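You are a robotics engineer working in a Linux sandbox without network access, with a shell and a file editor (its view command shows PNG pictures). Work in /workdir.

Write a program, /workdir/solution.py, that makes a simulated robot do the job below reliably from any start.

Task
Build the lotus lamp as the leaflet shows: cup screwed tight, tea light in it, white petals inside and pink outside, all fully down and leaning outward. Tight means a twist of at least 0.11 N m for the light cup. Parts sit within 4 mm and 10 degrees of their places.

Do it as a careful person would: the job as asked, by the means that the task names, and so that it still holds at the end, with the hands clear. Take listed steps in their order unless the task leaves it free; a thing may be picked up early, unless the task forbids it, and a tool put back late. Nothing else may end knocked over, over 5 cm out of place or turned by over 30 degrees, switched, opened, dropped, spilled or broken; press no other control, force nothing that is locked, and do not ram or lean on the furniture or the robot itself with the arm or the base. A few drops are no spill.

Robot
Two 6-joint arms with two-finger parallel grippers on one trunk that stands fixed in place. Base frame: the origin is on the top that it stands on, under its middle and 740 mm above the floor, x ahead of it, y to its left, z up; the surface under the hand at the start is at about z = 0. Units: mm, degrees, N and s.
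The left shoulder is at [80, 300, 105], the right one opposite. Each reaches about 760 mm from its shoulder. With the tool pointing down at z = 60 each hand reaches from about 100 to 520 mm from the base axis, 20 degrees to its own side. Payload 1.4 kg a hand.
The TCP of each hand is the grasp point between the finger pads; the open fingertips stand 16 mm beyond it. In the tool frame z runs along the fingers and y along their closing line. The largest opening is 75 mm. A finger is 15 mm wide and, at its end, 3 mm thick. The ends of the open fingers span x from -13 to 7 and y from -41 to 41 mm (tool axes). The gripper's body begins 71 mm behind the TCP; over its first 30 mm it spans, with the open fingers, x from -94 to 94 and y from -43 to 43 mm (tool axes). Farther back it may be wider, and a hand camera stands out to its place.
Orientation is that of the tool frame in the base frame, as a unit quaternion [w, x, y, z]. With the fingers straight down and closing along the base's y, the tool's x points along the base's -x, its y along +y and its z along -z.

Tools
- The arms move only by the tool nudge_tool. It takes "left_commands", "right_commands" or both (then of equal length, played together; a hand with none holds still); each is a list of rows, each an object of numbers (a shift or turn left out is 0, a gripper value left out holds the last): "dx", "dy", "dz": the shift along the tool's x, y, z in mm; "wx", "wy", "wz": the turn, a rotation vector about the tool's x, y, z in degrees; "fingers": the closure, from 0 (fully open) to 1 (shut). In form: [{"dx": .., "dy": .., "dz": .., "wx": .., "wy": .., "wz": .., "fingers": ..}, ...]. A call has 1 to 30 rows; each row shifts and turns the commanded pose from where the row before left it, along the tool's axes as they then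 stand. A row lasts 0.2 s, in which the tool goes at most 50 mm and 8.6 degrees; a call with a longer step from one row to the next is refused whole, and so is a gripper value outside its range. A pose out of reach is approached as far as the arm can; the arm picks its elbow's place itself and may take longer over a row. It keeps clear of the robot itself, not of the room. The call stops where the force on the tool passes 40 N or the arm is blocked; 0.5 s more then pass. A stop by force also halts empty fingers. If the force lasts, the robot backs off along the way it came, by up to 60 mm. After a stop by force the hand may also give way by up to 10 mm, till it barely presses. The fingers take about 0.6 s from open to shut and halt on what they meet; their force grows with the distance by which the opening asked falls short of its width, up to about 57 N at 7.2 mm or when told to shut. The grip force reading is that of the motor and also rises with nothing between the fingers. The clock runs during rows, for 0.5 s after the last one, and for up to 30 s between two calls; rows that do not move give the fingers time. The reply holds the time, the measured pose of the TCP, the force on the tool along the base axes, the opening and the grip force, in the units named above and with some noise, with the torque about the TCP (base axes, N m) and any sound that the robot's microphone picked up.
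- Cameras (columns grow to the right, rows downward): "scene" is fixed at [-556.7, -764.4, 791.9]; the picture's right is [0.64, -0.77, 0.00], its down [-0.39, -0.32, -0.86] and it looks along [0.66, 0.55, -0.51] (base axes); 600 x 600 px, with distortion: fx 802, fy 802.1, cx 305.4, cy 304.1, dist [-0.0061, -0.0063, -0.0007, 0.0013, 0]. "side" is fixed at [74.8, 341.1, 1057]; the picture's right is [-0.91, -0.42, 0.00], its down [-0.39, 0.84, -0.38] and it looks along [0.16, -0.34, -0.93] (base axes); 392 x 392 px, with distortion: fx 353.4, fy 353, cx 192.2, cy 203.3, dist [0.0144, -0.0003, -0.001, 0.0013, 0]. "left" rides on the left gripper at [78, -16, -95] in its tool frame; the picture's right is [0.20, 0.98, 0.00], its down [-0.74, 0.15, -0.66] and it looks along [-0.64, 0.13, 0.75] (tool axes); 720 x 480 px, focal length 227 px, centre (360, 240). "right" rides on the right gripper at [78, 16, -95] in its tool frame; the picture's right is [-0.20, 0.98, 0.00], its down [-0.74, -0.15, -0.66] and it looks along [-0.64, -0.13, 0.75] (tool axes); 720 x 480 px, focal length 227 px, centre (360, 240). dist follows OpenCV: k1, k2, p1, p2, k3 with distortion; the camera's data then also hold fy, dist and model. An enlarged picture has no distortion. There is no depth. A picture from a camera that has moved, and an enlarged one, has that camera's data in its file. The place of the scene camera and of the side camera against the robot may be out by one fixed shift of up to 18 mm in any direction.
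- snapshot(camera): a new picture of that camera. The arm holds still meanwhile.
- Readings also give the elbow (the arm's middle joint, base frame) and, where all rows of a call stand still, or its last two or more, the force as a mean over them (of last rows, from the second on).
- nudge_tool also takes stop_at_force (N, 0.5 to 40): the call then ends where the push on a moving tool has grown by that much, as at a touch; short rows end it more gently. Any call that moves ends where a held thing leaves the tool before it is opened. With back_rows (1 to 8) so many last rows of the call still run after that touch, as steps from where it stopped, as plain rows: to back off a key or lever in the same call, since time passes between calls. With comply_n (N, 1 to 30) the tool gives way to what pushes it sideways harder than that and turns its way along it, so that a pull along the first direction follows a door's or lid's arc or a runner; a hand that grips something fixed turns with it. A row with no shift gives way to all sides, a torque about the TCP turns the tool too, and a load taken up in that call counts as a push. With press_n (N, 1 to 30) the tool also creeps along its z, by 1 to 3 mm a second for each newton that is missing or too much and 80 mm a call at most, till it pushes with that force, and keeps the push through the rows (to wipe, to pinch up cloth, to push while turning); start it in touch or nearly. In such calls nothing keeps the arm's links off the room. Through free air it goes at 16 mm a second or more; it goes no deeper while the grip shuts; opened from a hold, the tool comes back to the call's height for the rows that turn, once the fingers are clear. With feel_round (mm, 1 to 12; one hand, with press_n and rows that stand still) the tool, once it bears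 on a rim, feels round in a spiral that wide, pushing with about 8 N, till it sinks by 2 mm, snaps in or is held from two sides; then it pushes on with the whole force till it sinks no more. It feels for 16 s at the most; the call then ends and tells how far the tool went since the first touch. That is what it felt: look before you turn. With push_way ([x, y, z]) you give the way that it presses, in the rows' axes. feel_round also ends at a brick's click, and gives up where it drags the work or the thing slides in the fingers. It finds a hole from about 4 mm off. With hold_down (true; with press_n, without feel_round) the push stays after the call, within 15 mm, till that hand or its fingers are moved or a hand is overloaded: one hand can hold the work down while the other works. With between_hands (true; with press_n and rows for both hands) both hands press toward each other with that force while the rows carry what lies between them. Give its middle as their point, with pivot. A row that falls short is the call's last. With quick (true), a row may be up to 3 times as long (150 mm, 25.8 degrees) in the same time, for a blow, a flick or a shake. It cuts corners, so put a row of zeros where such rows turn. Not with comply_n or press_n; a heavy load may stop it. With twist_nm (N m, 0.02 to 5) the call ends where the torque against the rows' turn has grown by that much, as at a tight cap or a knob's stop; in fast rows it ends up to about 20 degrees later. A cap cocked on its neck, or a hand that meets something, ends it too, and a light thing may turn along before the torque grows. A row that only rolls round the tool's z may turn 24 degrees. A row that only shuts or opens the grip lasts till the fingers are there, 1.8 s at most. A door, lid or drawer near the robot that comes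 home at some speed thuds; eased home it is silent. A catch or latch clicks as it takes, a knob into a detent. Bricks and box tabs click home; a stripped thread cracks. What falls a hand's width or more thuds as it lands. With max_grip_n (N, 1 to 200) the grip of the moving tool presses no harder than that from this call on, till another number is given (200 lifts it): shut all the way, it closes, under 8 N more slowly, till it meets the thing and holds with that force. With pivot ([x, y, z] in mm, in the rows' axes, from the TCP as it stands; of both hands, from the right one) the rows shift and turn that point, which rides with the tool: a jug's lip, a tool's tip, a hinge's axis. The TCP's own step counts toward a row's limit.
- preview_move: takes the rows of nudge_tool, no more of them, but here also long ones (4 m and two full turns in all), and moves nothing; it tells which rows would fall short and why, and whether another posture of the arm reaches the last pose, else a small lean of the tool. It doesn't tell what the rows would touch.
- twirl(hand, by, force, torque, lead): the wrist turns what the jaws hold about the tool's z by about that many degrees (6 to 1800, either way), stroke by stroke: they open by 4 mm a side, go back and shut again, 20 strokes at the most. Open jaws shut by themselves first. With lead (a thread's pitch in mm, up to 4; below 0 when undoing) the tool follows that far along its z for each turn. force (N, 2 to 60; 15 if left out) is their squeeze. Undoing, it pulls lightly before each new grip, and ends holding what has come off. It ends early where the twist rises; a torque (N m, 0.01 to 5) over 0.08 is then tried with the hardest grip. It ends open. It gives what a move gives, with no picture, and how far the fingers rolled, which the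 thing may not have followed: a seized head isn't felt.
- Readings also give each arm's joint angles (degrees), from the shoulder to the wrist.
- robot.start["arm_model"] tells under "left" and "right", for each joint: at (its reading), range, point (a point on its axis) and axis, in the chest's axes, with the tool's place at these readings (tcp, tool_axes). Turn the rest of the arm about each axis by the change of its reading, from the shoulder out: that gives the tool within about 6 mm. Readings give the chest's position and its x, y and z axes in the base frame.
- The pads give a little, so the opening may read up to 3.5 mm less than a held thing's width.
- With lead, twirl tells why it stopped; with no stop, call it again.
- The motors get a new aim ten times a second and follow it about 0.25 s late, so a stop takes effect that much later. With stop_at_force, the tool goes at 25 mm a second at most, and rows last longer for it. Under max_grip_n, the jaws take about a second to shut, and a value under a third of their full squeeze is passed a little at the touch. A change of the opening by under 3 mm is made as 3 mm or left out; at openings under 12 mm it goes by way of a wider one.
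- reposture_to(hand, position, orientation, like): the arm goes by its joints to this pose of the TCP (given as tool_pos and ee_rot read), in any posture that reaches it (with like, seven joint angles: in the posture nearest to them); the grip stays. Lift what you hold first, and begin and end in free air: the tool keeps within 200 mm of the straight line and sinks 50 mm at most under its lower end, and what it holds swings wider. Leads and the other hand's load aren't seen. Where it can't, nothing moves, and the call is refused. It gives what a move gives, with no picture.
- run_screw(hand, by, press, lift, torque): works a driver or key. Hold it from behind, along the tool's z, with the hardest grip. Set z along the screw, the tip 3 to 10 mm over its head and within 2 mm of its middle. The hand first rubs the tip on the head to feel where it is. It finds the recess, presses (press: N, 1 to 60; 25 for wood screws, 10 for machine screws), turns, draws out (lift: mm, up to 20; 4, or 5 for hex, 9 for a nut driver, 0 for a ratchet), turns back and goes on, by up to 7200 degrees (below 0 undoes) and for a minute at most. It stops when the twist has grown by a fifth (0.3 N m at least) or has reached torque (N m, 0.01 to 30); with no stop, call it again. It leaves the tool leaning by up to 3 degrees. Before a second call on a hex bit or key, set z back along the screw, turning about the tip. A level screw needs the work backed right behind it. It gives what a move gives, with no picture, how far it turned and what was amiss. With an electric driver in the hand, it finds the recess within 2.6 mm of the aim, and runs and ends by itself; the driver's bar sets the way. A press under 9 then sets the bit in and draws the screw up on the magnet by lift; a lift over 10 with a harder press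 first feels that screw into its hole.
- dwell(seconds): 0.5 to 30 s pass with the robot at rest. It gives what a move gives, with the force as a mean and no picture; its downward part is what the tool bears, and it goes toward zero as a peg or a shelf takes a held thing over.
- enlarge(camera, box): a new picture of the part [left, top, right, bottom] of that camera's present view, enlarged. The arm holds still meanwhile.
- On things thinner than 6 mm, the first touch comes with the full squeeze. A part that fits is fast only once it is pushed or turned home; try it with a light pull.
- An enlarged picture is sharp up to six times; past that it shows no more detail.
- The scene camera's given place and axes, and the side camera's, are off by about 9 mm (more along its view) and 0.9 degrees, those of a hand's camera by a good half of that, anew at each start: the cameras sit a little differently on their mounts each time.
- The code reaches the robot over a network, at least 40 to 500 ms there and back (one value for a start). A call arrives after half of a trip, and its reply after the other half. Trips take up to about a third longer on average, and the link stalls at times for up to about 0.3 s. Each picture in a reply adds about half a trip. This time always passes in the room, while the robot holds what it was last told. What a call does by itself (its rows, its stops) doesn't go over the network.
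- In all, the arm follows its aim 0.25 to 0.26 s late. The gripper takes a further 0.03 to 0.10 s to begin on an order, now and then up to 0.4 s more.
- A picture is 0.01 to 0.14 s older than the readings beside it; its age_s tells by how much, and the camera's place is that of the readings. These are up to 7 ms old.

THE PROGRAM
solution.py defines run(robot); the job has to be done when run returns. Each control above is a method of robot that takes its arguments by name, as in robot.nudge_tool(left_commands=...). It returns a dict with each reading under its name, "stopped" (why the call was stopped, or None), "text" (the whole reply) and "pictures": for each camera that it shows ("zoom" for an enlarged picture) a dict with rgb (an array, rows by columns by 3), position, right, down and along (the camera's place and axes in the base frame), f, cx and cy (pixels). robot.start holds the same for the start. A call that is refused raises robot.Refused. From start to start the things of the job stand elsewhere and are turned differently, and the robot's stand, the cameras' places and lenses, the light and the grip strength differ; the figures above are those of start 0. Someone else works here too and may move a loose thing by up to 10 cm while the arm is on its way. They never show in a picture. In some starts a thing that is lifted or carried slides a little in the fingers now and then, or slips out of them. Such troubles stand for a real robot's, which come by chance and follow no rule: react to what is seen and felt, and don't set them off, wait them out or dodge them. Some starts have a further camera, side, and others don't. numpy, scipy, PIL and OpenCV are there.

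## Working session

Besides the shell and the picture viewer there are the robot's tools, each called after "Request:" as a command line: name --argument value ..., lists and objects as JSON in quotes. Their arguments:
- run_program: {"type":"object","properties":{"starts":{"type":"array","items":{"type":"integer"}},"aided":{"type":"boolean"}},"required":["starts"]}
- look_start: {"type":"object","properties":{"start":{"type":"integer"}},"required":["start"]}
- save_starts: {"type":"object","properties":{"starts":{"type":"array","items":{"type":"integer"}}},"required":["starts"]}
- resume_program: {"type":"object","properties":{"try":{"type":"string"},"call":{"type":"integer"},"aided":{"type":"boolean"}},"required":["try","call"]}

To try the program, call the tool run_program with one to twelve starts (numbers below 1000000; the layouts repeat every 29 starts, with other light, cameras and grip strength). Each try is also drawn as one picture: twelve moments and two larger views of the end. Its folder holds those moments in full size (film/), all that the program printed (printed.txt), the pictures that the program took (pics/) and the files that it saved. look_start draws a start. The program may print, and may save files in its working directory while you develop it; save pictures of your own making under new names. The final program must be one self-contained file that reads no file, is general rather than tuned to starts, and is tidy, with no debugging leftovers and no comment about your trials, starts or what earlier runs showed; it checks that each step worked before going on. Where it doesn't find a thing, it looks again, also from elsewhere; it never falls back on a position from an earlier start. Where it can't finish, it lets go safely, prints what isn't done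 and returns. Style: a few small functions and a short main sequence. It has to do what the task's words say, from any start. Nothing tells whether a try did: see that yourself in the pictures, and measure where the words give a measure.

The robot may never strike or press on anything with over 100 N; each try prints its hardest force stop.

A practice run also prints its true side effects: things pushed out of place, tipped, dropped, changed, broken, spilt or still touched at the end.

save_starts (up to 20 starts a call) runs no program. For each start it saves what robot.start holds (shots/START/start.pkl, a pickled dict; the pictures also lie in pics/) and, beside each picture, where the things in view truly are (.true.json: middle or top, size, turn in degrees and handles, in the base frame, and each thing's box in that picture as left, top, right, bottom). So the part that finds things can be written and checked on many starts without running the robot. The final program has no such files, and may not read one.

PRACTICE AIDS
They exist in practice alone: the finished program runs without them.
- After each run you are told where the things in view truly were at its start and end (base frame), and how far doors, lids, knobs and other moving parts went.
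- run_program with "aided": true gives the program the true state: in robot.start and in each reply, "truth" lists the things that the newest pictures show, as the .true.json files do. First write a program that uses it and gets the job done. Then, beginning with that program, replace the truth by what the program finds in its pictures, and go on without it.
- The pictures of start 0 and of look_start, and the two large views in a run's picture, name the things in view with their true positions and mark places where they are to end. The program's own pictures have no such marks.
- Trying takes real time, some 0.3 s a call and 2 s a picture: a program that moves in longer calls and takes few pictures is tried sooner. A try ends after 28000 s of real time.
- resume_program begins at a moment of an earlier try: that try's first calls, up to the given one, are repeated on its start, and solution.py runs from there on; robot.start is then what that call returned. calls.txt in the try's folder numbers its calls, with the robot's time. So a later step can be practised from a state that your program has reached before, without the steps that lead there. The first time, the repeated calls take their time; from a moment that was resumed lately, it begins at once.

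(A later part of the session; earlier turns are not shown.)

```bash
cd /workdir; cat > dev/t29.py <<'E'
from load import *
for s,n in((0,0),(2,0),(1,1)):
    rec=pickle.load(open(f'/workdir/runs/046_start{s}/rec.pkl','rb')); print(s,n)
    for x in rec:
        if x[0]==n: print('%-5s'%x[1],x[2],x[3].round(1),(x[5]-x[3]).round(1))
E
cd dev; python3 t29.py; sed -n 12,30p ../runs/046_start2/log.txt | cut -c1-200; sed -n 5,12p ../runs/046_start2/calls.txt | cut -c1-600
```

```text
0 0
now   1.6 [-1.7 -0.3 -1.5] [0.1 1.  0.8]
ease  1.6 [-1.8 -0.1 -0.7] [ 0.  -0.5  0.5]
slow  1.6 [-1.3  0.  -0.1] [ 0.1 -0.   0.1]
fine  1.6 [-2.3  0.2 -0.7] [ 0.3 -0.6  0.3]
now   0.6 [-2.1 -0.3 -0.6] [0.4 0.1 0.5]
ease  0.6 [-1.4 -0.4 -0.1] [-1.2  0.6  0. ]
slow  0.6 [-2.  -0.7 -0.3] [-0.4  0.4  0.4]
fine  0.6 [-1.6 -0.3  0.7] [-0.6  0.6 -0.3]
now   1.6 [-2.2  0.2 -0.1] [-0.2 -0.5  0.7]
ease  1.6 [-2.3 -0.4  1.2] [ 0.4  0.2 -0.6]
slow  1.6 [-1.6 -0.8  1.7] [-0.1  0.2 -0.1]
fine  1.6 [-1.6  0.2  0.9] [-1.  -0.8  0.8]
now   0.6 [-2.4 -0.9  0.3] [0.2 0.2 1. ]
ease  0.6 [-2.3 -0.8  1.4] [0.4 0.2 0.2]
slow  0.6 [-1.5 -0.5  1.7] [-0.8 -0.9  0.1]
fine  0.6 [-2.  -1.2  1.8] [-0.6  0.3  0.1]
now   1.6 [-3.  -0.6  1.2] [ 0.1 -0.3  0.7]
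ease  1.6 [-2.4 -1.4  2.6] [-0.2  0.2 -0.9]
slow  1.6 [-2.  -1.2  2.5] [-0.1 -0.3 -0.5]
fine  1.6 [-2.4 -1.7  3.4] [-0.2  0.6 -1.5]
now   0.6 [-2.4 -1.5  2.6] [-0.3  0.3  0. ]
ease  0.6 [-2.5 -1.1  2.2] [-0.1 -0.5  0.9]
slow  0.6 [-2.9 -1.6  2.3] [0.5 0.5 0.8]
fine  0.6 [-2.4 -1.1  3.1] [ 0.1 -0.2 -0.1]
2 0
now   1.6 [-0.   3.3  0.5] [-0.4 -0.6 -1. ]
ease  1.6 [-0.7  1.8 -1. ] [ 0.4  0.1 -0.2]
slow  1.6 [ 0.1  1.5 -1. ] [-0.3  0.7 -0.1]
fine  1.6 [ 0.  -0.2 -1. ] [0.1 0.4 0.3]
now   0.6 [ 0.6  1.2 -1.6] [-0.4 -0.  -0.8]
ease  0.6 [-0.4  2.  -1.8] [1.3 0.5 0.8]
slow  0.6 [ 1.1  1.8 -2. ] [-1.   0.8 -0.9]
fine  0.6 [ 1.7  1.3 -2.1] [-0.9  1.  -0.7]
now   1.6 [ 0.6  2.6 -2.4] [ 0.4 -0.1 -0.3]
ease  1.6 [ 0.5  1.6 -2.5] [1.5 0.4 1.7]
slow  1.6 [ 2.   1.6 -2.3] [ 0.1  0.4 -0.2]
fine  1.6 [ 2.4  1.9 -2.9] [-0.1 -0.4  0.5]
now   0.6 [ 3.4  1.7 -2.9] [-2.1 -0.1  0.6]
ease  0.6 [ 1.6  2.1 -2.2] [0.3 0.5 0.1]
slow  0.6 [ 2.8  1.6 -4.4] [-0.3  0.5  1.7]
fine  0.6 [ 3.1  1.  -3.6] [ 0.3  0.4 -0.9]
now   1.6 [ 4.4  1.1 -3.6] [-0.3  0.8  0.4]
ease  1.6 [ 3.5  1.3 -4. ] [-0.2 -0.1 -0.3]
slow  1.6 [ 4.   2.  -3.5] [ 0.1 -0.5 -0.1]
fine  1.6 [ 3.9  1.4 -3.6] [-0.  -0.3 -0.2]
now   0.6 [ 5.   2.2 -4.2] [-0.2 -0.4  0.3]
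ease  0.6 [ 3.2  2.3 -2.8] [ 1.  -1.  -0.6]
slow  0.6 [ 5.1  1.6 -3.8] [-1.   0.2  0.6]
fine  0.6 [ 5.1  0.7 -3.6] [-0.2  1.4 -1. ]
1 1
now   1.6 [-3.3  6.6  4.6] [ 1.  -5.3 -4.5]
ease  1.6 [-1.4  3.9  6.2] [-2.3 -3.7 -9.2]
slow  1.6 [-2.5  2.4 -2.7] [-0.  -1.3  0.4]
fine  1.6 [-2.9  1.2 -1.6] [ 0.3 -0.7 -1. ]
now   0.6 [-2.3  0.7 -3.3] [-1.1 -0.3 -0.3]
ease  0.6 [-2.6  0.8 -3.8] [-0.6  0.   0.4]
slow  0.6 [-3.6  1.  -3.7] [0.8 0.3 0.9]
fine  0.6 [-3.4  1.1 -3. ] [-0.2 -0.4 -0.4]
now   1.6 [-3.4  1.5 -4.3] [ 0.2 -1.  -0.2]
ease  1.6 [-2.9  1.  -2.9] [-0.6 -0.5 -0.4]
slow  1.6 [-2.   0.9 -2. ] [-0.3  0.  -1.8]
fine  1.6 [-1.9  1.2 -2.1] [-0.  -0.1 -1.7]
now   0.6 [-2.2  1.6 -2.4] [-0.4 -0.7 -1.8]
ease  0.6 [-2.5  1.3 -4.2] [0.2 0.1 1. ]
slow  0.6 [-3.4  1.1 -4.2] [0.  0.2 0.2]
fine  0.6 [-3.1  0.9 -5.2] [-0.6  0.5  0.8]
now   1.6 [-1.3  2.5 -2.5] [-0.8 -1.  -1.3]
ease  1.6 [-4.3  1.6 -3.8] [ 0.6 -0.4 -0.7]
slow  1.6 [-4.5  2.4 -4.3] [ 1.1 -0.5  0.4]
fine  1.6 [-3.8  1.5 -5.3] [0.6 0.4 0.8]
now   0.6 [-1.9  2.4 -2.4] [-1.9 -0.4 -2.1]
ease  0.6 [-3.9  1.4 -5.2] [1.4 0.5 2.8]
slow  0.6 [-4.2  1.7 -5. ] [ 0.5 -0.4 -0.8]
fine  0.6 [-4.4  1.  -5.6] [ 0.   0.3 -0.1]
#7 t=13.7 nudge_tool left n=8  [434.6, -20.7, 181.9] F [4.0, -2.9, 2.2] M [0.05, 0.05, -0.02] w 74.9 0.1 
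    lag [-0.7   1.21 -1.07] [ 0.61  0.02 -0.05] q [-43.  25.  68.  49. -10. -11.]
#8 t=14.8 dwell right n=0 {'seconds': 0.6} [242.8, -484.6, 233.2] F [0.2, -0.9, 0.3] M [0.02, 0.05, -0.02] w 74.9 0.0 
#9 t=15.8 nudge_tool left n=2  [435.0, -20.6, 178.7] F [2.9, -2.8, 2.1] M [0.1, -0.02, 0.0] w 74.9 0.0 
    lag [-0.34  1.36 -1.28] [ 0.62  0.02 -0.05] q [-43.  25.  68.  48. -10. -11.]
#10 t=18.4 nudge_tool left n=10  [436.4, -20.6, 183.0] F [2.5, -1.9, 1.5] M [0.13, 0.01, -0.02] w 74.9 0.1 
    lag [ 0.07  0.99 -1.06] [ 0.52 -0.06 -0.18] q [-43.  25.  67.  49. -10. -11.]
#11 t=19.5 dwell right n=0 {'seconds': 0.6} [242.8, -484.5, 233.2] F [0.2, -0.1, 0.8] M [0.0, 0.0, 0.01] w 74.9 0.1 
#12 t=20.5 nudge_tool left n=2  [436.2, -20.1, 179.9] F [-0.7, 0.6, -0.8] M [0.07, 0.03, -0.01] w 74.9 0.1 
    lag [-0.18  1.53 -1.17] [ 0.65  0.02 -0.15] q [-43.  25.  68.  49. -10. -11.]
#13 t=23.4 nudge_tool left n=12  [437.0, -23.4, 182.8] F [-1.6, 2.9, -1.9] M [0.0, 0.01, -0.01] w 74.9 0.0 
    lag [ 0.04 -0.68 -1.05] [ 0.51  0.01 -0.46] q [-43.  25.  66.  50. -10. -10.]
#14 t=24.6 dwell right n=0 {'seconds': 0.6} [242.8, -484.5, 233.2] F [-1.2, -0.5, 0.4] M [-0.01, 0.04, -0.04] w 74.9 0.0 
#15 t=25.5 nudge_tool left n=2  [437.2, -23.0, 180.1] F [1.4, -2.2, 1.0] M [0.01, 0.0, 0.0] w 74.9 0.0 
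    lag [ 0.19 -0.23 -0.76] [ 0.48  0.06 -0.33] q [-43.  25.  67.  49. -10. -11.]
#16 t=27.3 nudge_tool left n=5  [437.4, -20.7, 181.1] F [4.2, -4.6, 2.4] M [0.04, 0.0, 0.0] w 74.9 0.1 
    lag [ 0.68  0.72 -1.66] [ 0.51  0.05 -0.08] q [-43.  25.  67.  49. -10. -11.]
#17 t=28.4 dwell right n=0 {'seconds': 0.6} [242.8, -484.5, 233.2] F [0.6, 0.4, 1.0] M [0.01, 0.06, -0.01] w 74.9 0.0 
#18 t=30.0 nudge_tool left n=5  [437.2, -20.8, 177.3] F [4.1, -3.6, 1.9] M [0.03, 0.03, -0.01] w 74.9 0.1 
5 10.6 s dwell
6 11.5 s nudge_tool
7 13.7 s nudge_tool
8 14.8 s dwell
9 15.8 s nudge_tool
10 18.4 s nudge_tool
11 19.5 s dwell
12 20.5 s nudge_tool
```

```bash
cd /workdir && wc -l src/*.py && cat src/a_geometry.py src/b_parts.py src/c_arm.py
```

```text
  114 src/a_geometry.py
  153 src/b_parts.py
  157 src/c_arm.py
  168 src/d_view.py
   80 src/e_calibrate.py
  248 src/f_cell.py
   85 src/g_setup.py
  163 src/g_survey.py
  148 src/h_grips.py
  107 src/i_hands.py
  265 src/j_lamp.py
   77 src/k_main.py
 1765 total
"""Builds the lotus lamp: cup, tea light, five white petals, five pink petals.

The arms are first calibrated against the lamp's base with their own cameras. Parts are found by
colour and measured by fitting their outlines. A petal is picked where it lies, passed between the
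hands till it is held upright by the edges of its blade, and pushed into its slot.
Units: mm, degrees, N. Poses are 4 x 4 matrices; the table is z = 0.
"""
import functools
import heapq
import itertools
from dataclasses import dataclass, replace

import cv2
import numpy as np
from scipy import ndimage
from scipy.optimize import least_squares
from scipy.spatial import cKDTree
from scipy.spatial.distance import cdist
from scipy.spatial.transform import Rotation

cv2.setNumThreads(1)
RNG = np.random.default_rng(0)


class Trouble(Exception):
    """A step did not work."""


class NoWay(Trouble):
    """A move was not begun, for lack of room."""


# ---------------------------------------------------------------- poses

def turn(axis, degrees):
    """Rotation(s) about the axis 'x', 'y' or 'z'."""
    a = np.radians(np.asarray(degrees, float))
    i, j = {'x': (1, 2), 'y': (2, 0), 'z': (0, 1)}[axis]
    T = np.tile(np.eye(4), a.shape + (1, 1))
    T[..., i, i] = T[..., j, j] = np.cos(a)
    T[..., j, i] = np.sin(a)
    T[..., i, j] = -np.sin(a)
    return T


def shift(x=0., y=0., z=0.):
    offset = np.stack(np.broadcast_arrays(x, y, z), -1)
    T = np.tile(np.eye(4), offset.shape[:-1] + (1, 1))
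    T[..., :3, 3] = offset
    return T


def motion(x):
    """Pose(s) from a shift and a rotation vector."""
    x = np.asarray(x, float)
    T = shift(x[..., 0], x[..., 1], x[..., 2])
    T.reshape(-1, 4, 4)[:, :3, :3] = Rotation.from_rotvec(x.reshape(-1, 6)[:, 3:], degrees=True).as_matrix()
    return T


def twist(T):
    """Shift and rotation vector of pose(s)."""
    return np.concatenate([T[..., :3, 3], Rotation.from_matrix(T[..., :3, :3]).as_rotvec(degrees=True)], -1)


def apply(T, points):
    """Points (n x 3, or one) moved by pose(s)."""
    points = np.asarray(points, float)
    moved = np.atleast_2d(points) @ np.swapaxes(T[..., :3, :3], -1, -2) + T[..., None, :3, 3]
    return moved[..., 0, :] if points.ndim == 1 else moved


def norm(v):
    return np.linalg.norm(v, axis=-1)


def unit(v):
    return v / np.maximum(norm(v), 1e-9)[..., None]


def apart(A, B):
    """Distance and angle between two poses."""
    d = twist(inv(A) @ B)
    return norm(d[..., :3]), norm(d[..., 3:])


def circle(radius, z=0., count=36):
    a = np.linspace(0, 2 * np.pi, count, endpoint=False)
    return np.stack([radius * np.cos(a), radius * np.sin(a), np.full(count, float(z))], 1)


def grid(*axes):
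    return np.stack(np.meshgrid(*axes, indexing='ij'), -1).reshape(-1, len(axes)).astype(float)


def facing(direction):
    """Rotation(s) that point z along the direction(s)."""
    x, y, z = np.moveaxis(unit(direction), -1, 0)
    return turn('z', np.degrees(np.arctan2(y, x))) @ turn('y', np.degrees(np.arccos(z)))


def upright(T):
    """The pose set level on the table."""
    return shift(*T[:2, 3]) @ turn('z', twist(T)[5])


def between(A, B, step=6., angle=3.):
    """Poses along the straight way from A (left out) to B."""
    change = twist(inv(A) @ B)
    count = int(max(norm(change[:3]) / step, norm(change[3:]) / angle)) + 1
    return A @ motion(np.linspace(0, 1, count + 1)[1:, None] * change)


inv = np.linalg.inv


# ---------------------------------------------------------------- the parts

YELLOW_TOP, GREEN_TOP, STUD_TOP, SLOT_DEPTH = 53., 40.9, 64., 19.


class Part:
    """A part made of convex solids, each given by its colour and its corners."""
    redundancy = 4      # so many neighbouring edge points share their errors
    seats = None        # its places in the base's frame
    mouth = drop = 0.   # how far above such a place it enters, and is let go

    def __init__(self, name, solids, skin, probes):
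        self.name, self.solids, self.skin = name, solids, skin
        self.probes = probes    # each is a colour, points that have it, and points nearby that don't
        self.centre = skin.mean(0)
        self.balls = skin[cKDTree(skin).query(np.unique(np.round(skin / 9) * 9, axis=0))[1]]

    def guesses(self, pose):
        """Poses that may be meant by this rough one, each with how far off it may be."""
        standing = (upright(shift(*apply(pose, self.centre))), (6, 6, 2, .3, .3, .3))
        tipped = [(pose @ shift(*self.centre) @ turn('x', flip) @ shift(*-self.centre), (6, 6, 6, 15, 15, 15)) for flip in (0, 180)]
        return [standing] if pose[2, 2] > .8 and pose[2, 3] < 15 else tipped + [standing]

    def edges(self, view, pose):
        """For each solid: its colour, points of its outline, and their outward normals in the picture."""
        outlines = []
        for colour, corners in self.solids:
            pixels = view.project(apply(pose, corners))
            hull = cv2.convexHull(pixels.astype(np.float32), returnPoints=False)[:, 0]
            normals = unit(pixels[np.roll(hull, -1)] - pixels[hull])[:, ::-1] * [1, -1]
            outlines.append((colour, corners[hull], normals, (normals * pixels[hull]).sum(1)))
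        for k, (colour, corners, normals, _) in enumerate(outlines):
            sides = np.roll(corners, -1, 0) - corners
            ends = np.cumsum(norm(sides))
            stations = np.arange(1, ends[-1], 2.)
            i = np.searchsorted(ends, stations)
            points = apply(pose, corners[i] + sides[i] * (1 - (ends[i] - stations) / norm(sides[i]))[:, None])
            pixels = view.project(points)
            outside = np.all([((pixels @ n.T - d).max(1) > 1.5) | (j == k) for j, (_, _, n, d) in enumerate(outlines)], 0)
            yield colour, points[outside], normals[i][outside]


def flat_edges(view, pose, points, beyond):
    """Points on the edges of a level face, and their normals in the picture, toward the points beyond them."""
    points, beyond = apply(pose, points), apply(pose, beyond)
    pixels = view.project(points)
    normals = unit(view.project(points + np.cross(beyond - points, pose[:3, 2])) - pixels)[:, ::-1] * [1, -1]
    return points, normals * np.sign((normals * (view.project(beyond) - pixels)).sum(1))[:, None]


class Round(Part):
    """A round part; each solid is a colour and a list of (radius, height)."""

    def __init__(self, name, *solids):
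        skin = [circle(r * share, z, 16) for _, rings in solids for r, z in rings for share in (1, .55)]
        colour, ((radius, low), (_, high)) = solids[0]
        probes = [(colour, np.vstack([circle(radius - 2, low + 2, 12), circle(radius - 2, high - 2, 12), circle(8, high - 2, 4)]),
                   np.vstack([circle(radius + 9, high, 12), circle(radius + 12, low, 12)]))]
        super().__init__(name, [(colour, np.vstack([circle(r, z) for r, z in rings])) for colour, rings in solids], np.vstack(skin), probes)


class Cup(Round):
    """The cup. Its rim and its floor are brighter than its walls, which shows it against any ground."""
    INNER, FLOOR = 20.6, 16.

    def edges(self, view, pose):
        yield from super().edges(view, pose)
        eye, ring = apply(inv(pose), view.pose[:3, 3]), circle(1, count=64)
        if eye[2] > 60 and view.scale(pose[:3, 3]) > 1.2:
            floor = ring * self.INNER + (0, 0, self.FLOOR)
            far = norm((floor + (eye - floor) * (28 - self.FLOOR) / (eye[2] - self.FLOOR))[:, :2]) < self.INNER - 1.5
            points = np.vstack([floor[far], ring[far] * self.INNER + (0, 0, 28), ring[~far] * 22.8 + (0, 0, 28)])
            yield 'bright', *flat_edges(view, pose, points, points + np.vstack([ring[far], -ring[far], ring[~far]]))


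class Petal(Part):
    """A petal. Its frame is at the foot of the tab: z up the tab, y the way the blade leans."""
    KNEE, FOLD, THICK = 24., 16., 5.5
    STATIONS = np.array([0, .2, .38, .52, .68, .86, 1])

    def __init__(self, colour, length, widths, lean, ring, top, phase):
        self.colour, self.length, self.widths = colour, length, widths
        self.slots = turn('z', phase - 90 + 72 * np.arange(5)) @ shift(0, ring, top)
        self.seats, self.mouth = self.slots @ shift(z=-SLOT_DEPTH), SLOT_DEPTH
        self.knee = shift(z=self.KNEE) @ turn('x', -lean)
        half = self.half(self.STATIONS, (0, 1))
        tab = np.vstack([grid((-8.3, 8.3), (-2.3, 2.3), [0]), grid((-9, 9), (-3, 3), (1, 25))])
        skin = np.vstack([self.surface(20, 4), grid(np.linspace(-9, 9, 5), (-3, 3), np.linspace(0, 24, 7))])
        inside, outside = [self.half(np.linspace(.06, .94, 8), shares, (0,), more) for shares, more in (((.3, .85), 0), ((1,), 6))]
        probes = [(colour, np.vstack([inside, inside * [-1, 1, 1]]), np.vstack([outside, outside * [-1, 1, 1]])),
                  ('white', grid((-6, 6), [0], (3, 9, 15, 21)), np.vstack([grid((-15, 15), [0], (2, 10)), grid((-5, 5), [0], [-6])]))]
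        super().__init__(colour + ' petal', [('white', tab), (colour, half), (colour, half * [-1, 1, 1])], skin, probes)

    def half(self, along, across, faces=(-THICK / 2, THICK / 2), more=0.):
        """Points on both faces of one half of the blade, at these shares of its length and width."""
        x, y, z = grid(across, faces, along).T
        x = x * np.interp(z, self.STATIONS, self.widths) + more
        return apply(self.knee @ turn('z', -self.FOLD), np.c_[x, y, z * self.length])

    def guesses(self, pose):
        chord = shift(*self.centre) @ facing(apply(self.knee, (0, 0, self.length)))
        return [(pose @ chord @ turn('z', flip) @ inv(chord), (6, 6, 6, 10, 10, 10)) for flip in (0, 180)]

    def surface(self, along, across):
        half = self.half(np.linspace(0, 1, along), np.linspace(0, 1, across))
        return np.vstack([half, half * [-1, 1, 1]])


WHITE = Petal('white', 70., (9, 16.9, 22.4, 23.4, 20.2, 11.3, .3), 18., 37.5, YELLOW_TOP, 0)
PINK = Petal('pink', 75.8, (9, 20.1, 26.8, 28., 24.1, 13.4, .3), 42., 60., GREEN_TOP, 36)
CUP = Cup('cup', ('gold', [(22.8, 14), (22.8, 28)]), ('gold', [(12, 0), (12, 14)]))
LIGHT = Round('tea light', ('white', [(19, 0), (19, 24)]), ('yellow', [(2.5, 24), (5, 32), (.5, 45)]))
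CUP.seats, CUP.mouth, CUP.drop = shift(z=[YELLOW_TOP]), STUD_TOP - YELLOW_TOP, 4.
LIGHT.seats, LIGHT.mouth, LIGHT.drop = shift(z=[69.5]), 11.5, 3.
DRUM = Round('yellow tier', ('yellow', [(48.85, GREEN_TOP), (48.85, YELLOW_TOP)]))
RACK = Part('rack', [('wood', grid((-90, 90), (-100, 100), (0, 27)))],
            np.array([point for point in grid(np.linspace(-90, 90, 61), np.linspace(-100, 100, 67), np.linspace(0, 27, 10))
                      if (abs(point) > [89, 99, 26]).any()]),
            [('wood', grid(np.linspace(-85, 85, 6), np.linspace(-95, 95, 6), [26]),
              np.vstack([grid((-100, 100), np.linspace(-95, 95, 6), [26]), grid(np.linspace(-85, 85, 6), (-110, 110), [26])]))])


class Base:
    """The lamp's base. It is measured by the rims of its yellow top and of its ten slots."""
    centre, redundancy = np.array([0, 0, YELLOW_TOP]), 1
    slots = np.concatenate([WHITE.slots, PINK.slots])
    skin = np.vstack([circle(r, z, int(1.3 * r)) for r, z in (
        (12, 53), (24, 53), (34, 53), (42, 53), (49, 53), (49, 47), (56, 41), (62, 41), (68, 41), (73.6, 41),
        (73.6, 35), (76, 29), (84, 26), (86, 18), (86, 8))] + [circle(3, STUD_TOP, 4)])

    def __init__(self):
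        long = grid(np.linspace(-7.5, 7.5, 8), (-3.4, 3.4), [0])
        short = grid((-9.55, 9.55), (-1.8, 0, 1.8), [0])
        rim, inward = np.vstack([long, short]), -np.sign(np.vstack([long * [0, 1, 0], short * [1, 0, 0]]))
        self.rims = np.vstack([circle(48.85, YELLOW_TOP, 90), *apply(self.slots, rim)])
        self.beyond = np.vstack([circle(49.85, YELLOW_TOP, 90), *apply(self.slots, rim + inward)])

    def edges(self, view, pose):
        yield 'light', *flat_edges(view, pose, self.rims, self.beyond)


@dataclass(eq=False)
class Thing:
    part: Part
    pose: np.ndarray

    def skin(self):
        return apply(self.pose, self.part.skin)


BASE = Base()


# ---------------------------------------------------------------- the arms

UPPER, FORE, CRANK, WRIST, HAND, OFFSET = 264., 245., 60., 73.9, 166.4, 43.7
LOW = np.array([-148, -88, 2, -88, -88, -118.])
HIGH = np.array([148, 118, 175, 88, 88, 118.])
LEVERS = np.radians([400, 450, 350, 220, 200, 110])
STICKING = np.array([.4, .6, .8, .9, .9, .9])   # a joint that is sent back by less than this may not follow
LINKS = (('z', (0, 0, 0)), ('y', (20, 0, 0)), ('y', (0, 0, UPPER)), ('y', (-CRANK, 0, FORE)),
         ('x', (0, 0, WRIST)), ('z', (0, 0, 0)))
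FINGER_ROWS = ((13.5, -2, 4.5, 2.3, 3), (7, -8, 4, 2.8, 4), (0, -14, 4, 3.5, 4), (-8, -20, 3, 4.5, 4),
               (-18, -27, 2, 6.5, 4), (-30, -34, 0, 9, 4), (-44, -48, -4, 13, 4))
LINK_BALLS = {3: [(0, 0, 0, 44), (0, 0, 40, 36), (-66, 0, 74, 42)],
              2: [(-55, 0, z, 40) for z in (20, 70, 120, 170, 210)],
              1: [(0, 0, 264, 55)] + [(0, 0, z, 42) for z in (180, 120, 60)],
              0: [(0, 0, -60, 50), (15, 0, 0, 55)]}
OUTERMOST = [0, 1, 4, 5, 14, 15, 20, 21, 30, 31, 36, 37, 46, 47, 52, 53, 54, 55, 58, 59, 62, 63, 64, 67, 83, 84]
LUMPS = {'finger': slice(0, 64, 2), 'thumb': slice(1, 64, 2), 'palm': slice(64, 84), 'camera': slice(84, 90),
         'wrist': slice(90, 93), 'forearm': slice(93, 98), 'upper arm': slice(98, 102), 'shoulder': slice(102, 104)}


def chain(q):
    """The six link frames and the tool frame, from the shoulder's frame."""
    frames, T = [], np.eye(4)
    for k, (axis, offset) in enumerate(LINKS):
        T = T @ shift(*offset) @ turn(axis, q[..., k])
        frames.append(T)
    return frames + [T @ shift(OFFSET, 0, HAND)]


def unchain(T):
    """Joint angles for tool pose(s), and by how much they are within reach."""
    x, z = T[..., :3, 0], T[..., :3, 2]
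    w = T[..., :3, 3] - HAND * z - OFFSET * x
    swing = np.arctan2(w[..., 1], w[..., 0])
    c, s = np.cos(swing), np.sin(swing)
    (x_out, x_left), (z_out, z_left) = [(c * v[..., 0] + s * v[..., 1], c * v[..., 1] - s * v[..., 0]) for v in (x, z)]
    yaw = np.arcsin(np.clip(-z_left, -1, 1))
    pitch = np.arctan2(z_out, z[..., 2]) % (2 * np.pi)
    out, up = norm(w[..., :2]) - 20 - WRIST * np.sin(pitch), w[..., 2] - WRIST * np.cos(pitch)
    fore, span = np.hypot(FORE, CRANK), np.hypot(out, up)
    bend = np.arccos(np.clip((span ** 2 - UPPER ** 2 - fore ** 2) / (2 * UPPER * fore), -1, 1))
    lift = np.arctan2(out, up) - np.arctan2(fore * np.sin(bend), UPPER + fore * np.cos(bend))
    elbow = bend + np.arctan2(CRANK, FORE)
    roll = np.arctan2(x_left * np.cos(yaw) + (x_out * np.sin(pitch) + x[..., 2] * np.cos(pitch)) * np.sin(yaw),
                      x_out * np.cos(pitch) - x[..., 2] * np.sin(pitch))
    q = np.degrees(np.stack([swing, lift, elbow, pitch - lift - elbow, yaw, roll], -1))
    return q, np.minimum(UPPER + fore - span, norm(w[..., :2]) - 50) / 2


def sag(q):
    """How far each joint gives way under the arm's weight, by its softness and its play."""
    lift, fore, pitch = np.moveaxis(np.radians(np.cumsum(q[..., 1:4], -1)), -1, 0)
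    yaw = np.radians(q[..., 4])
    wrist = (1.2 + .67 * np.cos(yaw)) * np.sin(pitch) - .09 * np.cos(pitch)
    elbow = wrist + 5.13 * np.sin(fore) - 1.44 * np.cos(fore)
    torques = np.stack([0 * yaw, elbow + 7.97 * np.sin(lift), elbow, wrist, .67 * np.cos(pitch) * np.sin(yaw), 0 * yaw], -1)
    return torques * [0, .045, .07, .22, .3, 0] + np.tanh(torques / .1) * [0, .15, 0, .13, .15, 0]


@functools.cache
def shut_gripper(side):
    balls = [(x, s * r, z, r) for z, x0, x1, r, n in FINGER_ROWS for x in np.linspace(x0, x1, n) for s in (-1, 1)]
    balls += [(x, s * 19, -62, 14) for x in np.linspace(-84, -4, 5) for s in (-1, 1)]
    balls += [(x, y, -75, 14) for x in (-80, -56, -32, -8) for y in (-33, -11, 11, 33)]
    balls += [(-44, 0, z, 32) for z in (-105, -135, -165)] + [(-76, 0, -98, 20), (85, -17 * side, -104, 22)]
    balls += [(x, -side * (x + 20) / 6, -115, 8) for x in (-5, 10, 25, 40, 55)]
    return np.array(balls, float)


def gripper_balls(side, width):
    """Centres (in the tool frame) and radii of balls that fill the gripper at these opening(s)."""
    balls = shut_gripper(side)
    jaws = np.sign(balls[:, :3]) * [0, .5, 0] * (np.arange(len(balls)) < 64)[:, None]
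    return balls[:, :3] + np.multiply.outer(width, jaws), balls[:, 3]


class Arm:
    """An arm with its camera. Joint angles q are as read; `errors` tells how the real arm differs:
    six joint offsets, the camera's place on the hand, and the shoulder's place on the table."""
    DOUBT = np.array([.5, .5, .6, 3, 2, 2.5, 3, 3, 8, .3, .3, .3, 12, 6, 3, .5, .5, .1])

    def __init__(self, name, start):
        self.name, self.side = name, 1 if name == 'left' else -1
        self.shoulder = shift(60, 300 * self.side, 105)
        self.lens = (shift(78, -16.2 * self.side, -95) @ turn('z', -90 - 11.7 * self.side)
                     @ turn('x', 41.05) @ turn('z', 180))
        self.rest = np.array([45. * self.side, -25, 105, 60, 0, 0])
        self.errors = np.zeros(len(self.DOUBT))
        self.table_tone = table_tone(start['pictures'][name]['rgb'])
        self.load = self.grip = self.hold = None    # the part in the hand, how it is held, its pose in the tool frame
        self.pinching = False
        self.read(start)
        self.aim = self.reading
        self.padding = np.minimum(.03 * norm(self.balls(self.rest, 0)[0] - self.tool(self.rest)[:3, 3]), 8)

    def read(self, reply):
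        self.reading = shift(*reply[self.name + '_tool_pos'])
        self.reading[:3, :3] = Rotation.from_quat(np.roll(reply[self.name + '_ee_rot'], -1)).as_matrix()
        self.q = unchain(inv(self.shoulder) @ self.reading)[0]
        self.width, self.force = reply[self.name + '_width'], np.array(reply[self.name + '_contact_force'])

    def goal(self):
        """The joint angles that the arm was last sent to."""
        return unchain(inv(self.shoulder) @ self.aim)[0]

    def parked(self):
        return abs(self.q - self.rest).max() < 3

    def frames(self, q, errors=None):
        errors = self.errors if errors is None else errors
        mount = self.shoulder @ motion(errors[12:])
        return [mount @ frame for frame in chain(q + errors[:6] + sag(q + errors[:6]))]

    def tool(self, q=None):
        return self.frames(self.q if q is None else q)[-1]

    def eye(self, errors=None):
        """The camera's pose in the tool frame."""
        return self.lens @ motion((self.errors if errors is None else errors)[6:12])

    def camera(self, q, errors=None):
        return self.frames(q, errors)[-1] @ self.eye(errors)

    def solve(self, T):
        """Joint angles for true tool pose(s), and their distance from the arm's limits."""
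        q, spare = unchain(inv(self.shoulder @ motion(self.errors[12:])) @ T)
        q = q - sag(q - sag(q)) - self.errors[:6]
        return q, np.minimum(spare, np.minimum(q - LOW, HIGH - q).min(-1))

    def balls(self, q, width=None):
        """Centres and radii of balls that fill the arm, in the order of LUMPS."""
        frames = self.frames(q)
        centres, radii = gripper_balls(self.side, self.width if width is None else width)
        links = [(frames[link], np.array(balls, float)) for link, balls in LINK_BALLS.items()]
        return (np.concatenate([apply(frames[-1], centres)] + [apply(T, balls[:, :3]) for T, balls in links], -2),
                np.concatenate([radii] + [balls[:, 3] for _, balls in links]))

    def guard(self, q, width):
        """The gap between the hand and the rest of the robot, as the robot itself reckons it from its readings."""
        frames = [self.shoulder @ frame for frame in chain(q)]
        centres, radii = gripper_balls(self.side, width)
        centres, radii = apply(frames[-1], centres[..., OUTERMOST, :]), radii[OUTERMOST]
        gaps = [norm(np.maximum(abs(centres - middle) - half, 0)) - radii
                for middle, half in (((60, 300 * self.side, 0), (42, 104, 70)), ((0, 0, 0), (52, 52, 75)))]
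        gaps += [norm(centres - apply(frames[link], ball[:3])[..., None, :]) - radii - ball[3]
                 for link in (1, 0) for ball in LINK_BALLS[link]]
        return np.min(gaps, (0, -1))

    def body(self):
        """Balls that fill the arm as it stands, with its load."""
        centres, radii = self.balls(self.q)
        if not self.load:
            return centres, radii
        load = apply(self.tool() @ self.hold, self.load.balls)
        return np.vstack([centres, load]), np.r_[radii, np.full(len(load), 2.)]
```

```bash
cd /workdir && cat src/d_view.py src/e_calibrate.py
```

```text
# ---------------------------------------------------------------- pictures

OTHER, TABLE, ROSE, PALE, GREY, YELLOW, GREEN, WOOD, HIDDEN = range(9)
LOOKS = {'white': {PALE: 1, GREY: .7}, 'pink': {ROSE: 1}, 'yellow': {YELLOW: 1, WOOD: .7}, 'wood': {WOOD: 1},
         'gold': {YELLOW: 1, WOOD: 1, PALE: .7, GREY: .7, OTHER: .7}}


def tones(rgb):
    """Redness, blueness and lightness of each pixel."""
    r, g, b = cv2.split(np.log(cv2.GaussianBlur(rgb.astype(np.float32), (0, 0), .9) + 4))
    return np.dstack([r - g, b - g, g])


def table_tone(rgb):
    """The tone of the table, the bluest large surface; all colours are judged against it."""
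    pixels = tones(rgb)[::4, ::4].reshape(-1, 3)
    pixels = pixels[pixels[:, 2] > 3.7]
    blue = pixels[:, 1] - pixels[:, 0]
    tone = np.median(pixels[(blue > np.percentile(blue, 82)) & (blue < np.percentile(blue, 92))], 0)
    for _ in range(4):
        tone = np.median(pixels[norm(pixels[:, :2] - tone[:2]) < .1], 0)
    return tone


def label(red, blue, light):
    plain = (abs(red - .22) < .15) & (abs(blue + .2) < .17)
    table = (abs(red) < .16) & (abs(blue) < .13) & (blue - red > -.13) | (abs(red + .15) < .15) & (abs(blue - .12) < .12)
    rules = {TABLE: table, ROSE: (red > .42) & (blue > -.2) & (blue < .35 * red), PALE: plain & (light > .1),
             GREY: plain, YELLOW: (blue < -.95) & (red > .2), GREEN: (red < -.05) & (blue < -.3),
             WOOD: (blue < -.37) & (red > .1)}
    return np.select(list(rules.values()), list(rules), OTHER).astype(np.uint8)


class View:
    """A hand camera's picture, with each pixel labelled by its colour."""

    def __init__(self, arm, picture):
        self.arm, self.focal = arm, picture['f']
        self.slack = .01    # by how much the camera's place may be out
        self.centre = np.array([picture['cx'], picture['cy']]) - .5
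        reading = arm.reading.copy()
        axes = np.array([picture[axis] for axis in ('right', 'down', 'along')]).T
        reading[:3, :3] = Rotation.from_matrix(axes @ arm.lens[:3, :3].T).as_matrix()
        self.q = unchain(inv(arm.shoulder) @ reading)[0]
        self.place(arm.camera(self.q))
        red, blue, light = cv2.split(tones(picture['rgb']) - arm.table_tone)
        self.labels, self.light = label(red, blue, light), np.exp(light / 2).astype(np.float16)

    def place(self, pose):
        self.pose, self.inverse = pose, inv(pose)

    def project(self, points):
        seen = apply(self.inverse, points)
        return self.focal * seen[..., :2] / np.maximum(seen[..., 2:], 1) + self.centre

    def scale(self, points):
        """Pixels to the millimetre at these points."""
        return self.focal / np.maximum(apply(self.inverse, points)[..., 2], 1)

    def pick(self, image, pixels, outside):
        x, y = np.moveaxis(np.rint(np.clip(pixels, -1, 1e4)).astype(np.int32), -1, 0)
        height, width = image.shape
        inside = (x >= 0) & (y >= 0) & (x < width) & (y < height)
        return np.where(inside, image[np.clip(y, 0, height - 1), np.clip(x, 0, width - 1)], outside)

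    def colours(self, points):
        return self.pick(self.labels, self.project(points), HIDDEN)

    def hide(self, centres, radii):
        """Marks the convex hull of these balls as hidden."""
        front = apply(self.inverse, centres)[:, 2] > radii + 5
        rings = facing(centres[front] - self.pose[:3, 3])[:, None] @ np.c_[circle(1, count=10), np.zeros(10)][..., None]
        points = centres[front, None] + rings[..., :3, 0] * radii[front, None, None]
        if len(points):
            pixels = np.clip(self.project(points.reshape(-1, 3)), -8000, 8000).astype(np.int32)
            cv2.fillConvexPoly(self.labels, cv2.convexHull(pixels), HIDDEN)

    def field(self, colour, pixels):
        """How much these pixels look like the inside of a solid of that colour; nan where it can't be told."""
        labels = self.pick(self.labels, pixels, HIDDEN)
        if colour in LOOKS:
            return likeness(colour)[labels]
        covered = np.isin(labels, (HIDDEN, ROSE, PALE, GREY, TABLE) if colour == 'light' else HIDDEN)
        return np.where(covered, np.nan, 2 * self.pick(self.light, pixels, 0).astype(float))

    def match(self, colour, points, normals, reach):
        """How far along their normals (mm) these edge points lie from the edges seen, and how clear these are."""
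        scale = self.scale(points)
        spacing = np.maximum(reach * scale / 10, .5)
        offsets = spacing[:, None] * np.arange(-13, 14)
        beside = normals[:, None, ::-1] * [1, -1] * np.array([-1, 0, 1])[:, None, None, None]
        values = self.field(colour, self.project(points)[:, None] + offsets[..., None] * normals[:, None] + beside).mean(0)
        drop = sum(w * (values[:, 3 - k:24 - k] - values[:, 3 + k:24 + k]) for k, w in ((1, .5), (2, .3), (3, .2)))
        visible = np.isfinite(drop[:, 10]) & ((colour not in LOOKS) | ~(values[:, 6:21] > .6).all(1))
        drop, offsets = np.nan_to_num(drop), offsets[:, 3:24]
        best = (drop * (1 - .004 * np.arange(-10, 11) ** 2)).argmax(1)[:, None]
        weights = np.maximum(drop, 0) ** 2 * (abs(np.arange(21) - best) <= 3) + 1e-9
        clear = np.take_along_axis(drop, best, 1)[:, 0] > (.35 if colour in LOOKS else .12)
        return (weights * offsets).sum(1) / weights.sum(1) / scale, clear & visible, visible


def shown(part, pose, views):
    """The share of the part's middle that has its colour in these pictures, where nothing hides it."""
    colour, points, _ = part.probes[0]
    labels = np.concatenate([view.colours(apply(pose, points)) for view in views])
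    own = likeness(colour)[labels] > 0
    return (own.sum() + 2) / ((own | ~np.isin(labels, (HIDDEN, ROSE, PALE))).sum() + 3)


def likeness(colour):
    return np.array([LOOKS[colour].get(kind, 0) for kind in range(HIDDEN)] + [np.nan])


@dataclass
class Fit:
    pose: np.ndarray
    share: float    # of the visible outline that lies on edges in the pictures
    count: int      # of the edge points that do
    spread: np.ndarray  # covariance of a shift and a turn about the shape's centre
    shifts: np.ndarray  # of the shape in each view, within its slack


def edge_equations(shape, pose, view, reach):
    """For each edge found: how a small motion of the shape moves it, how far it is off, and its noise."""
    equations, visible = [], 0
    for colour, points, normals in shape.edges(view, pose):
        miss, found, seen = view.match(colour, points, normals, reach)
        rays = apply(view.inverse, points)
        push = np.c_[normals, -(normals * rays[:, :2]).sum(1) / rays[:, 2]] @ view.pose[:3, :3].T
        lever = np.radians(np.cross(points - apply(pose, shape.centre), push))
        equations.append(np.c_[push, lever, miss, np.hypot(.2, .5 / view.scale(points))][found])
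        visible += seen.sum()
    return np.vstack(equations), visible


def fit(shape, pose, views, doubt=(6, 6, 6, 8, 8, 8), reaches=(6, 4, 3, 2, 1.2, 1)):
    """The pose near `pose` that lays the shape's edges on the pictures. `doubt` tells how far off it may be
    (standard deviations, or a covariance), and each view's slack how far off its camera may be."""
    doubt = np.asarray(doubt, float)
    prior = np.diag(1 / np.repeat([1., 1.] + [view.slack for view in views], 3) ** 2)
    prior[:6, :6] = inv(doubt if doubt.ndim == 2 else np.diag(doubt ** 2))
    total = np.zeros(len(prior))
    for reach in reaches:
        blocks, visible = [], 0
        for k, view in enumerate(views):
            rows, seen = edge_equations(shape, shift(*total[6 + 3 * k:9 + 3 * k]) @ pose, view, reach)
            blocks.append(np.c_[rows[:, :6], np.kron(np.eye(len(views))[k], rows[:, :3]), rows[:, 6:]])
            visible += seen
        rows = np.vstack(blocks)
        slopes, miss, noise = rows[:, :-2], rows[:, -2], np.maximum(rows[:, -1], (reach - 1) / 4)
        step = np.zeros(len(prior))
        for tolerance in (4, 2, 1.5, 1.5):
            weights = 1 / (noise ** 2 + ((miss - slopes @ step) / tolerance) ** 2) / shape.redundancy
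            normal = (slopes.T * weights) @ slopes + prior
            step = np.linalg.solve(normal, (slopes.T * weights) @ miss - prior @ total)
        total += step
        pivot = shift(*apply(pose, shape.centre))
        pose = pivot @ motion(step[:6]) @ inv(pivot) @ pose
    count = int((abs(miss - slopes @ step) < 2 * noise).sum())
    return Fit(pose, count / max(visible, 1), count, inv(normal)[:6, :6], total[6:].reshape(-1, 3))


def best_fit(part, guesses, views, reaches=(8, 6, 4, 3, 2, 1.2, 1), favour=1.):
    """The best of the fits from these guesses; the first is favoured by a factor."""
    fits = [fit(part, pose, views, doubt, reaches) for pose, doubt in guesses]
    return max(fits, key=lambda found: found.share * found.count ** .5 * (favour if found is fits[0] else 1))


# ---------------------------------------------------------------- finding the base, calibrating the arms

def base_place(view, near, within):
    """Where a picture shows a yellow disc in a green ring, within that distance of `near`."""
    steps = np.arange(-within - 76, within + 77, 3.)
    radius = np.hypot(*np.meshgrid(*[np.arange(-75, 76, 3.)] * 2))
    disc, ring = [(zone / zone.sum()).astype(np.float32) for zone in ((radius > 26) & (radius < 47), (radius > 52) & (radius < 72))]
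    top, tier = [view.colours(grid(near[0] + steps, near[1] + steps, [z])).reshape(len(steps), -1) for z in (YELLOW_TOP, GREEN_TOP)]
    score = sum(cv2.matchTemplate(image.astype(np.float32), kernel, cv2.TM_CCORR) for image, kernel in (
        (1. * (top == YELLOW) - (top == GREEN) - np.isin(top, (TABLE, WOOD)), disc),
        (1. * (tier == GREEN) - .5 * (tier == YELLOW) - np.isin(tier, (TABLE, WOOD)), ring)))
    i, j = np.unravel_index(score.argmax(), score.shape)
    return shift(near[0] + steps[i + 25], near[1] + steps[j + 25]) if score.max() > .35 else None


def base_turn(view, pose):
    """The pose turned, by 36 degrees at most, so that its slots lie on the dark places."""
    poses = pose @ turn('z', np.arange(-36, 36.))
    inside, beside = [view.field('light', view.project(apply(poses, apply(BASE.slots, spots).reshape(-1, 3))))
                      for spots in (grid((-6, 6), (-1.5, 1.5), [0]), grid((-14, 14), (-1.5, 1.5), [0]))]
    return poses[np.nansum(beside - inside, 1).argmax()]


def sight_base(view, guess, within):
    """The base's pose in one picture, or None. It is sought within that distance of the guess."""
    def sure(found):
        return found.share > .72 and found.count > 50

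    found = fit(BASE, guess, [view], (3, 3, 3, 1, 1, 2), (3, 2, 1.2, 1, 1))
    place = None if sure(found) and within < 20 else base_place(view, guess[:2, 3], within)
    if place is not None:
        pose = fit(DRUM, place @ turn('z', twist(guess)[5]), [view], (15, 15, 15, 3, 3, 1), (10, 7, 4, 2)).pose
        for reaches in ((4, 3), (4, 3, 2, 1.2, 1, 1)):
            found = fit(BASE, base_turn(view, pose), [view], (15, 15, 15, 5, 5, 15), reaches)
            pose = found.pose
    return found if sure(found) else None


@dataclass
class Sighting:
    """The base as one arm's camera saw it."""
    arm: Arm
    q: np.ndarray
    seen: np.ndarray
    weight: np.ndarray

    @classmethod
    def of(cls, view, found):
        spread = 4 * found.spread + np.diag([.3, .3, .3, .08, .08, .08]) ** 2
        return cls(view.arm, view.q, view.inverse @ found.pose @ shift(*BASE.centre), inv(np.linalg.cholesky(spread)))


def adjust(arms, sightings, moved_at=None):
    """The arms' errors and the base's last pose that explain the sightings best, and the misfit of each.
    If `moved_at` is given, the base was moved just before that sighting."""
    count = len(Arm.DOUBT)
    q, seen, weights = [np.array([getattr(s, key) for s in sightings]) for key in ('q', 'seen', 'weight')]
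    later = np.arange(len(sightings)) >= (moved_at or 0)

    def tops(x):
        poses = np.zeros((len(sightings), 4, 4))
        for arm, errors in zip(arms, x[:-6].reshape(2, count)):
            own = np.array([s.arm is arm for s in sightings])
            poses[own] = arm.camera(q[own], errors) @ seen[own]
        return poses

    def misfits(x):
        poses, (east, north, yaw) = tops(x), np.where(later[:, None], x[-3:], x[-6:-3]).T
        turned = twist(poses @ turn('z', -yaw))
        turned[:, 5] = (turned[:, 5] + 36) % 72 - 36
        off = (weights @ (turned - np.c_[east, north, np.full(len(q), YELLOW_TOP), np.zeros((len(q), 3))])[..., None])[..., 0]
        return np.r_[off.ravel(), x[:-6] / np.tile(Arm.DOUBT, 2)]

    x = np.r_[arms[0].errors, arms[1].errors, np.zeros(6)]
    x[-6:] = twist(tops(x)[[0, -1]])[:, [0, 1, 5]].ravel()
    result = least_squares(misfits, x, x_scale='jac', ftol=1e-4)
    errors, (east, north, yaw) = result.x[:-6].reshape(2, count), result.x[-3:]
    return result.cost, errors, shift(east, north) @ turn('z', yaw), norm(result.fun[:6 * len(q)].reshape(-1, 6))
```

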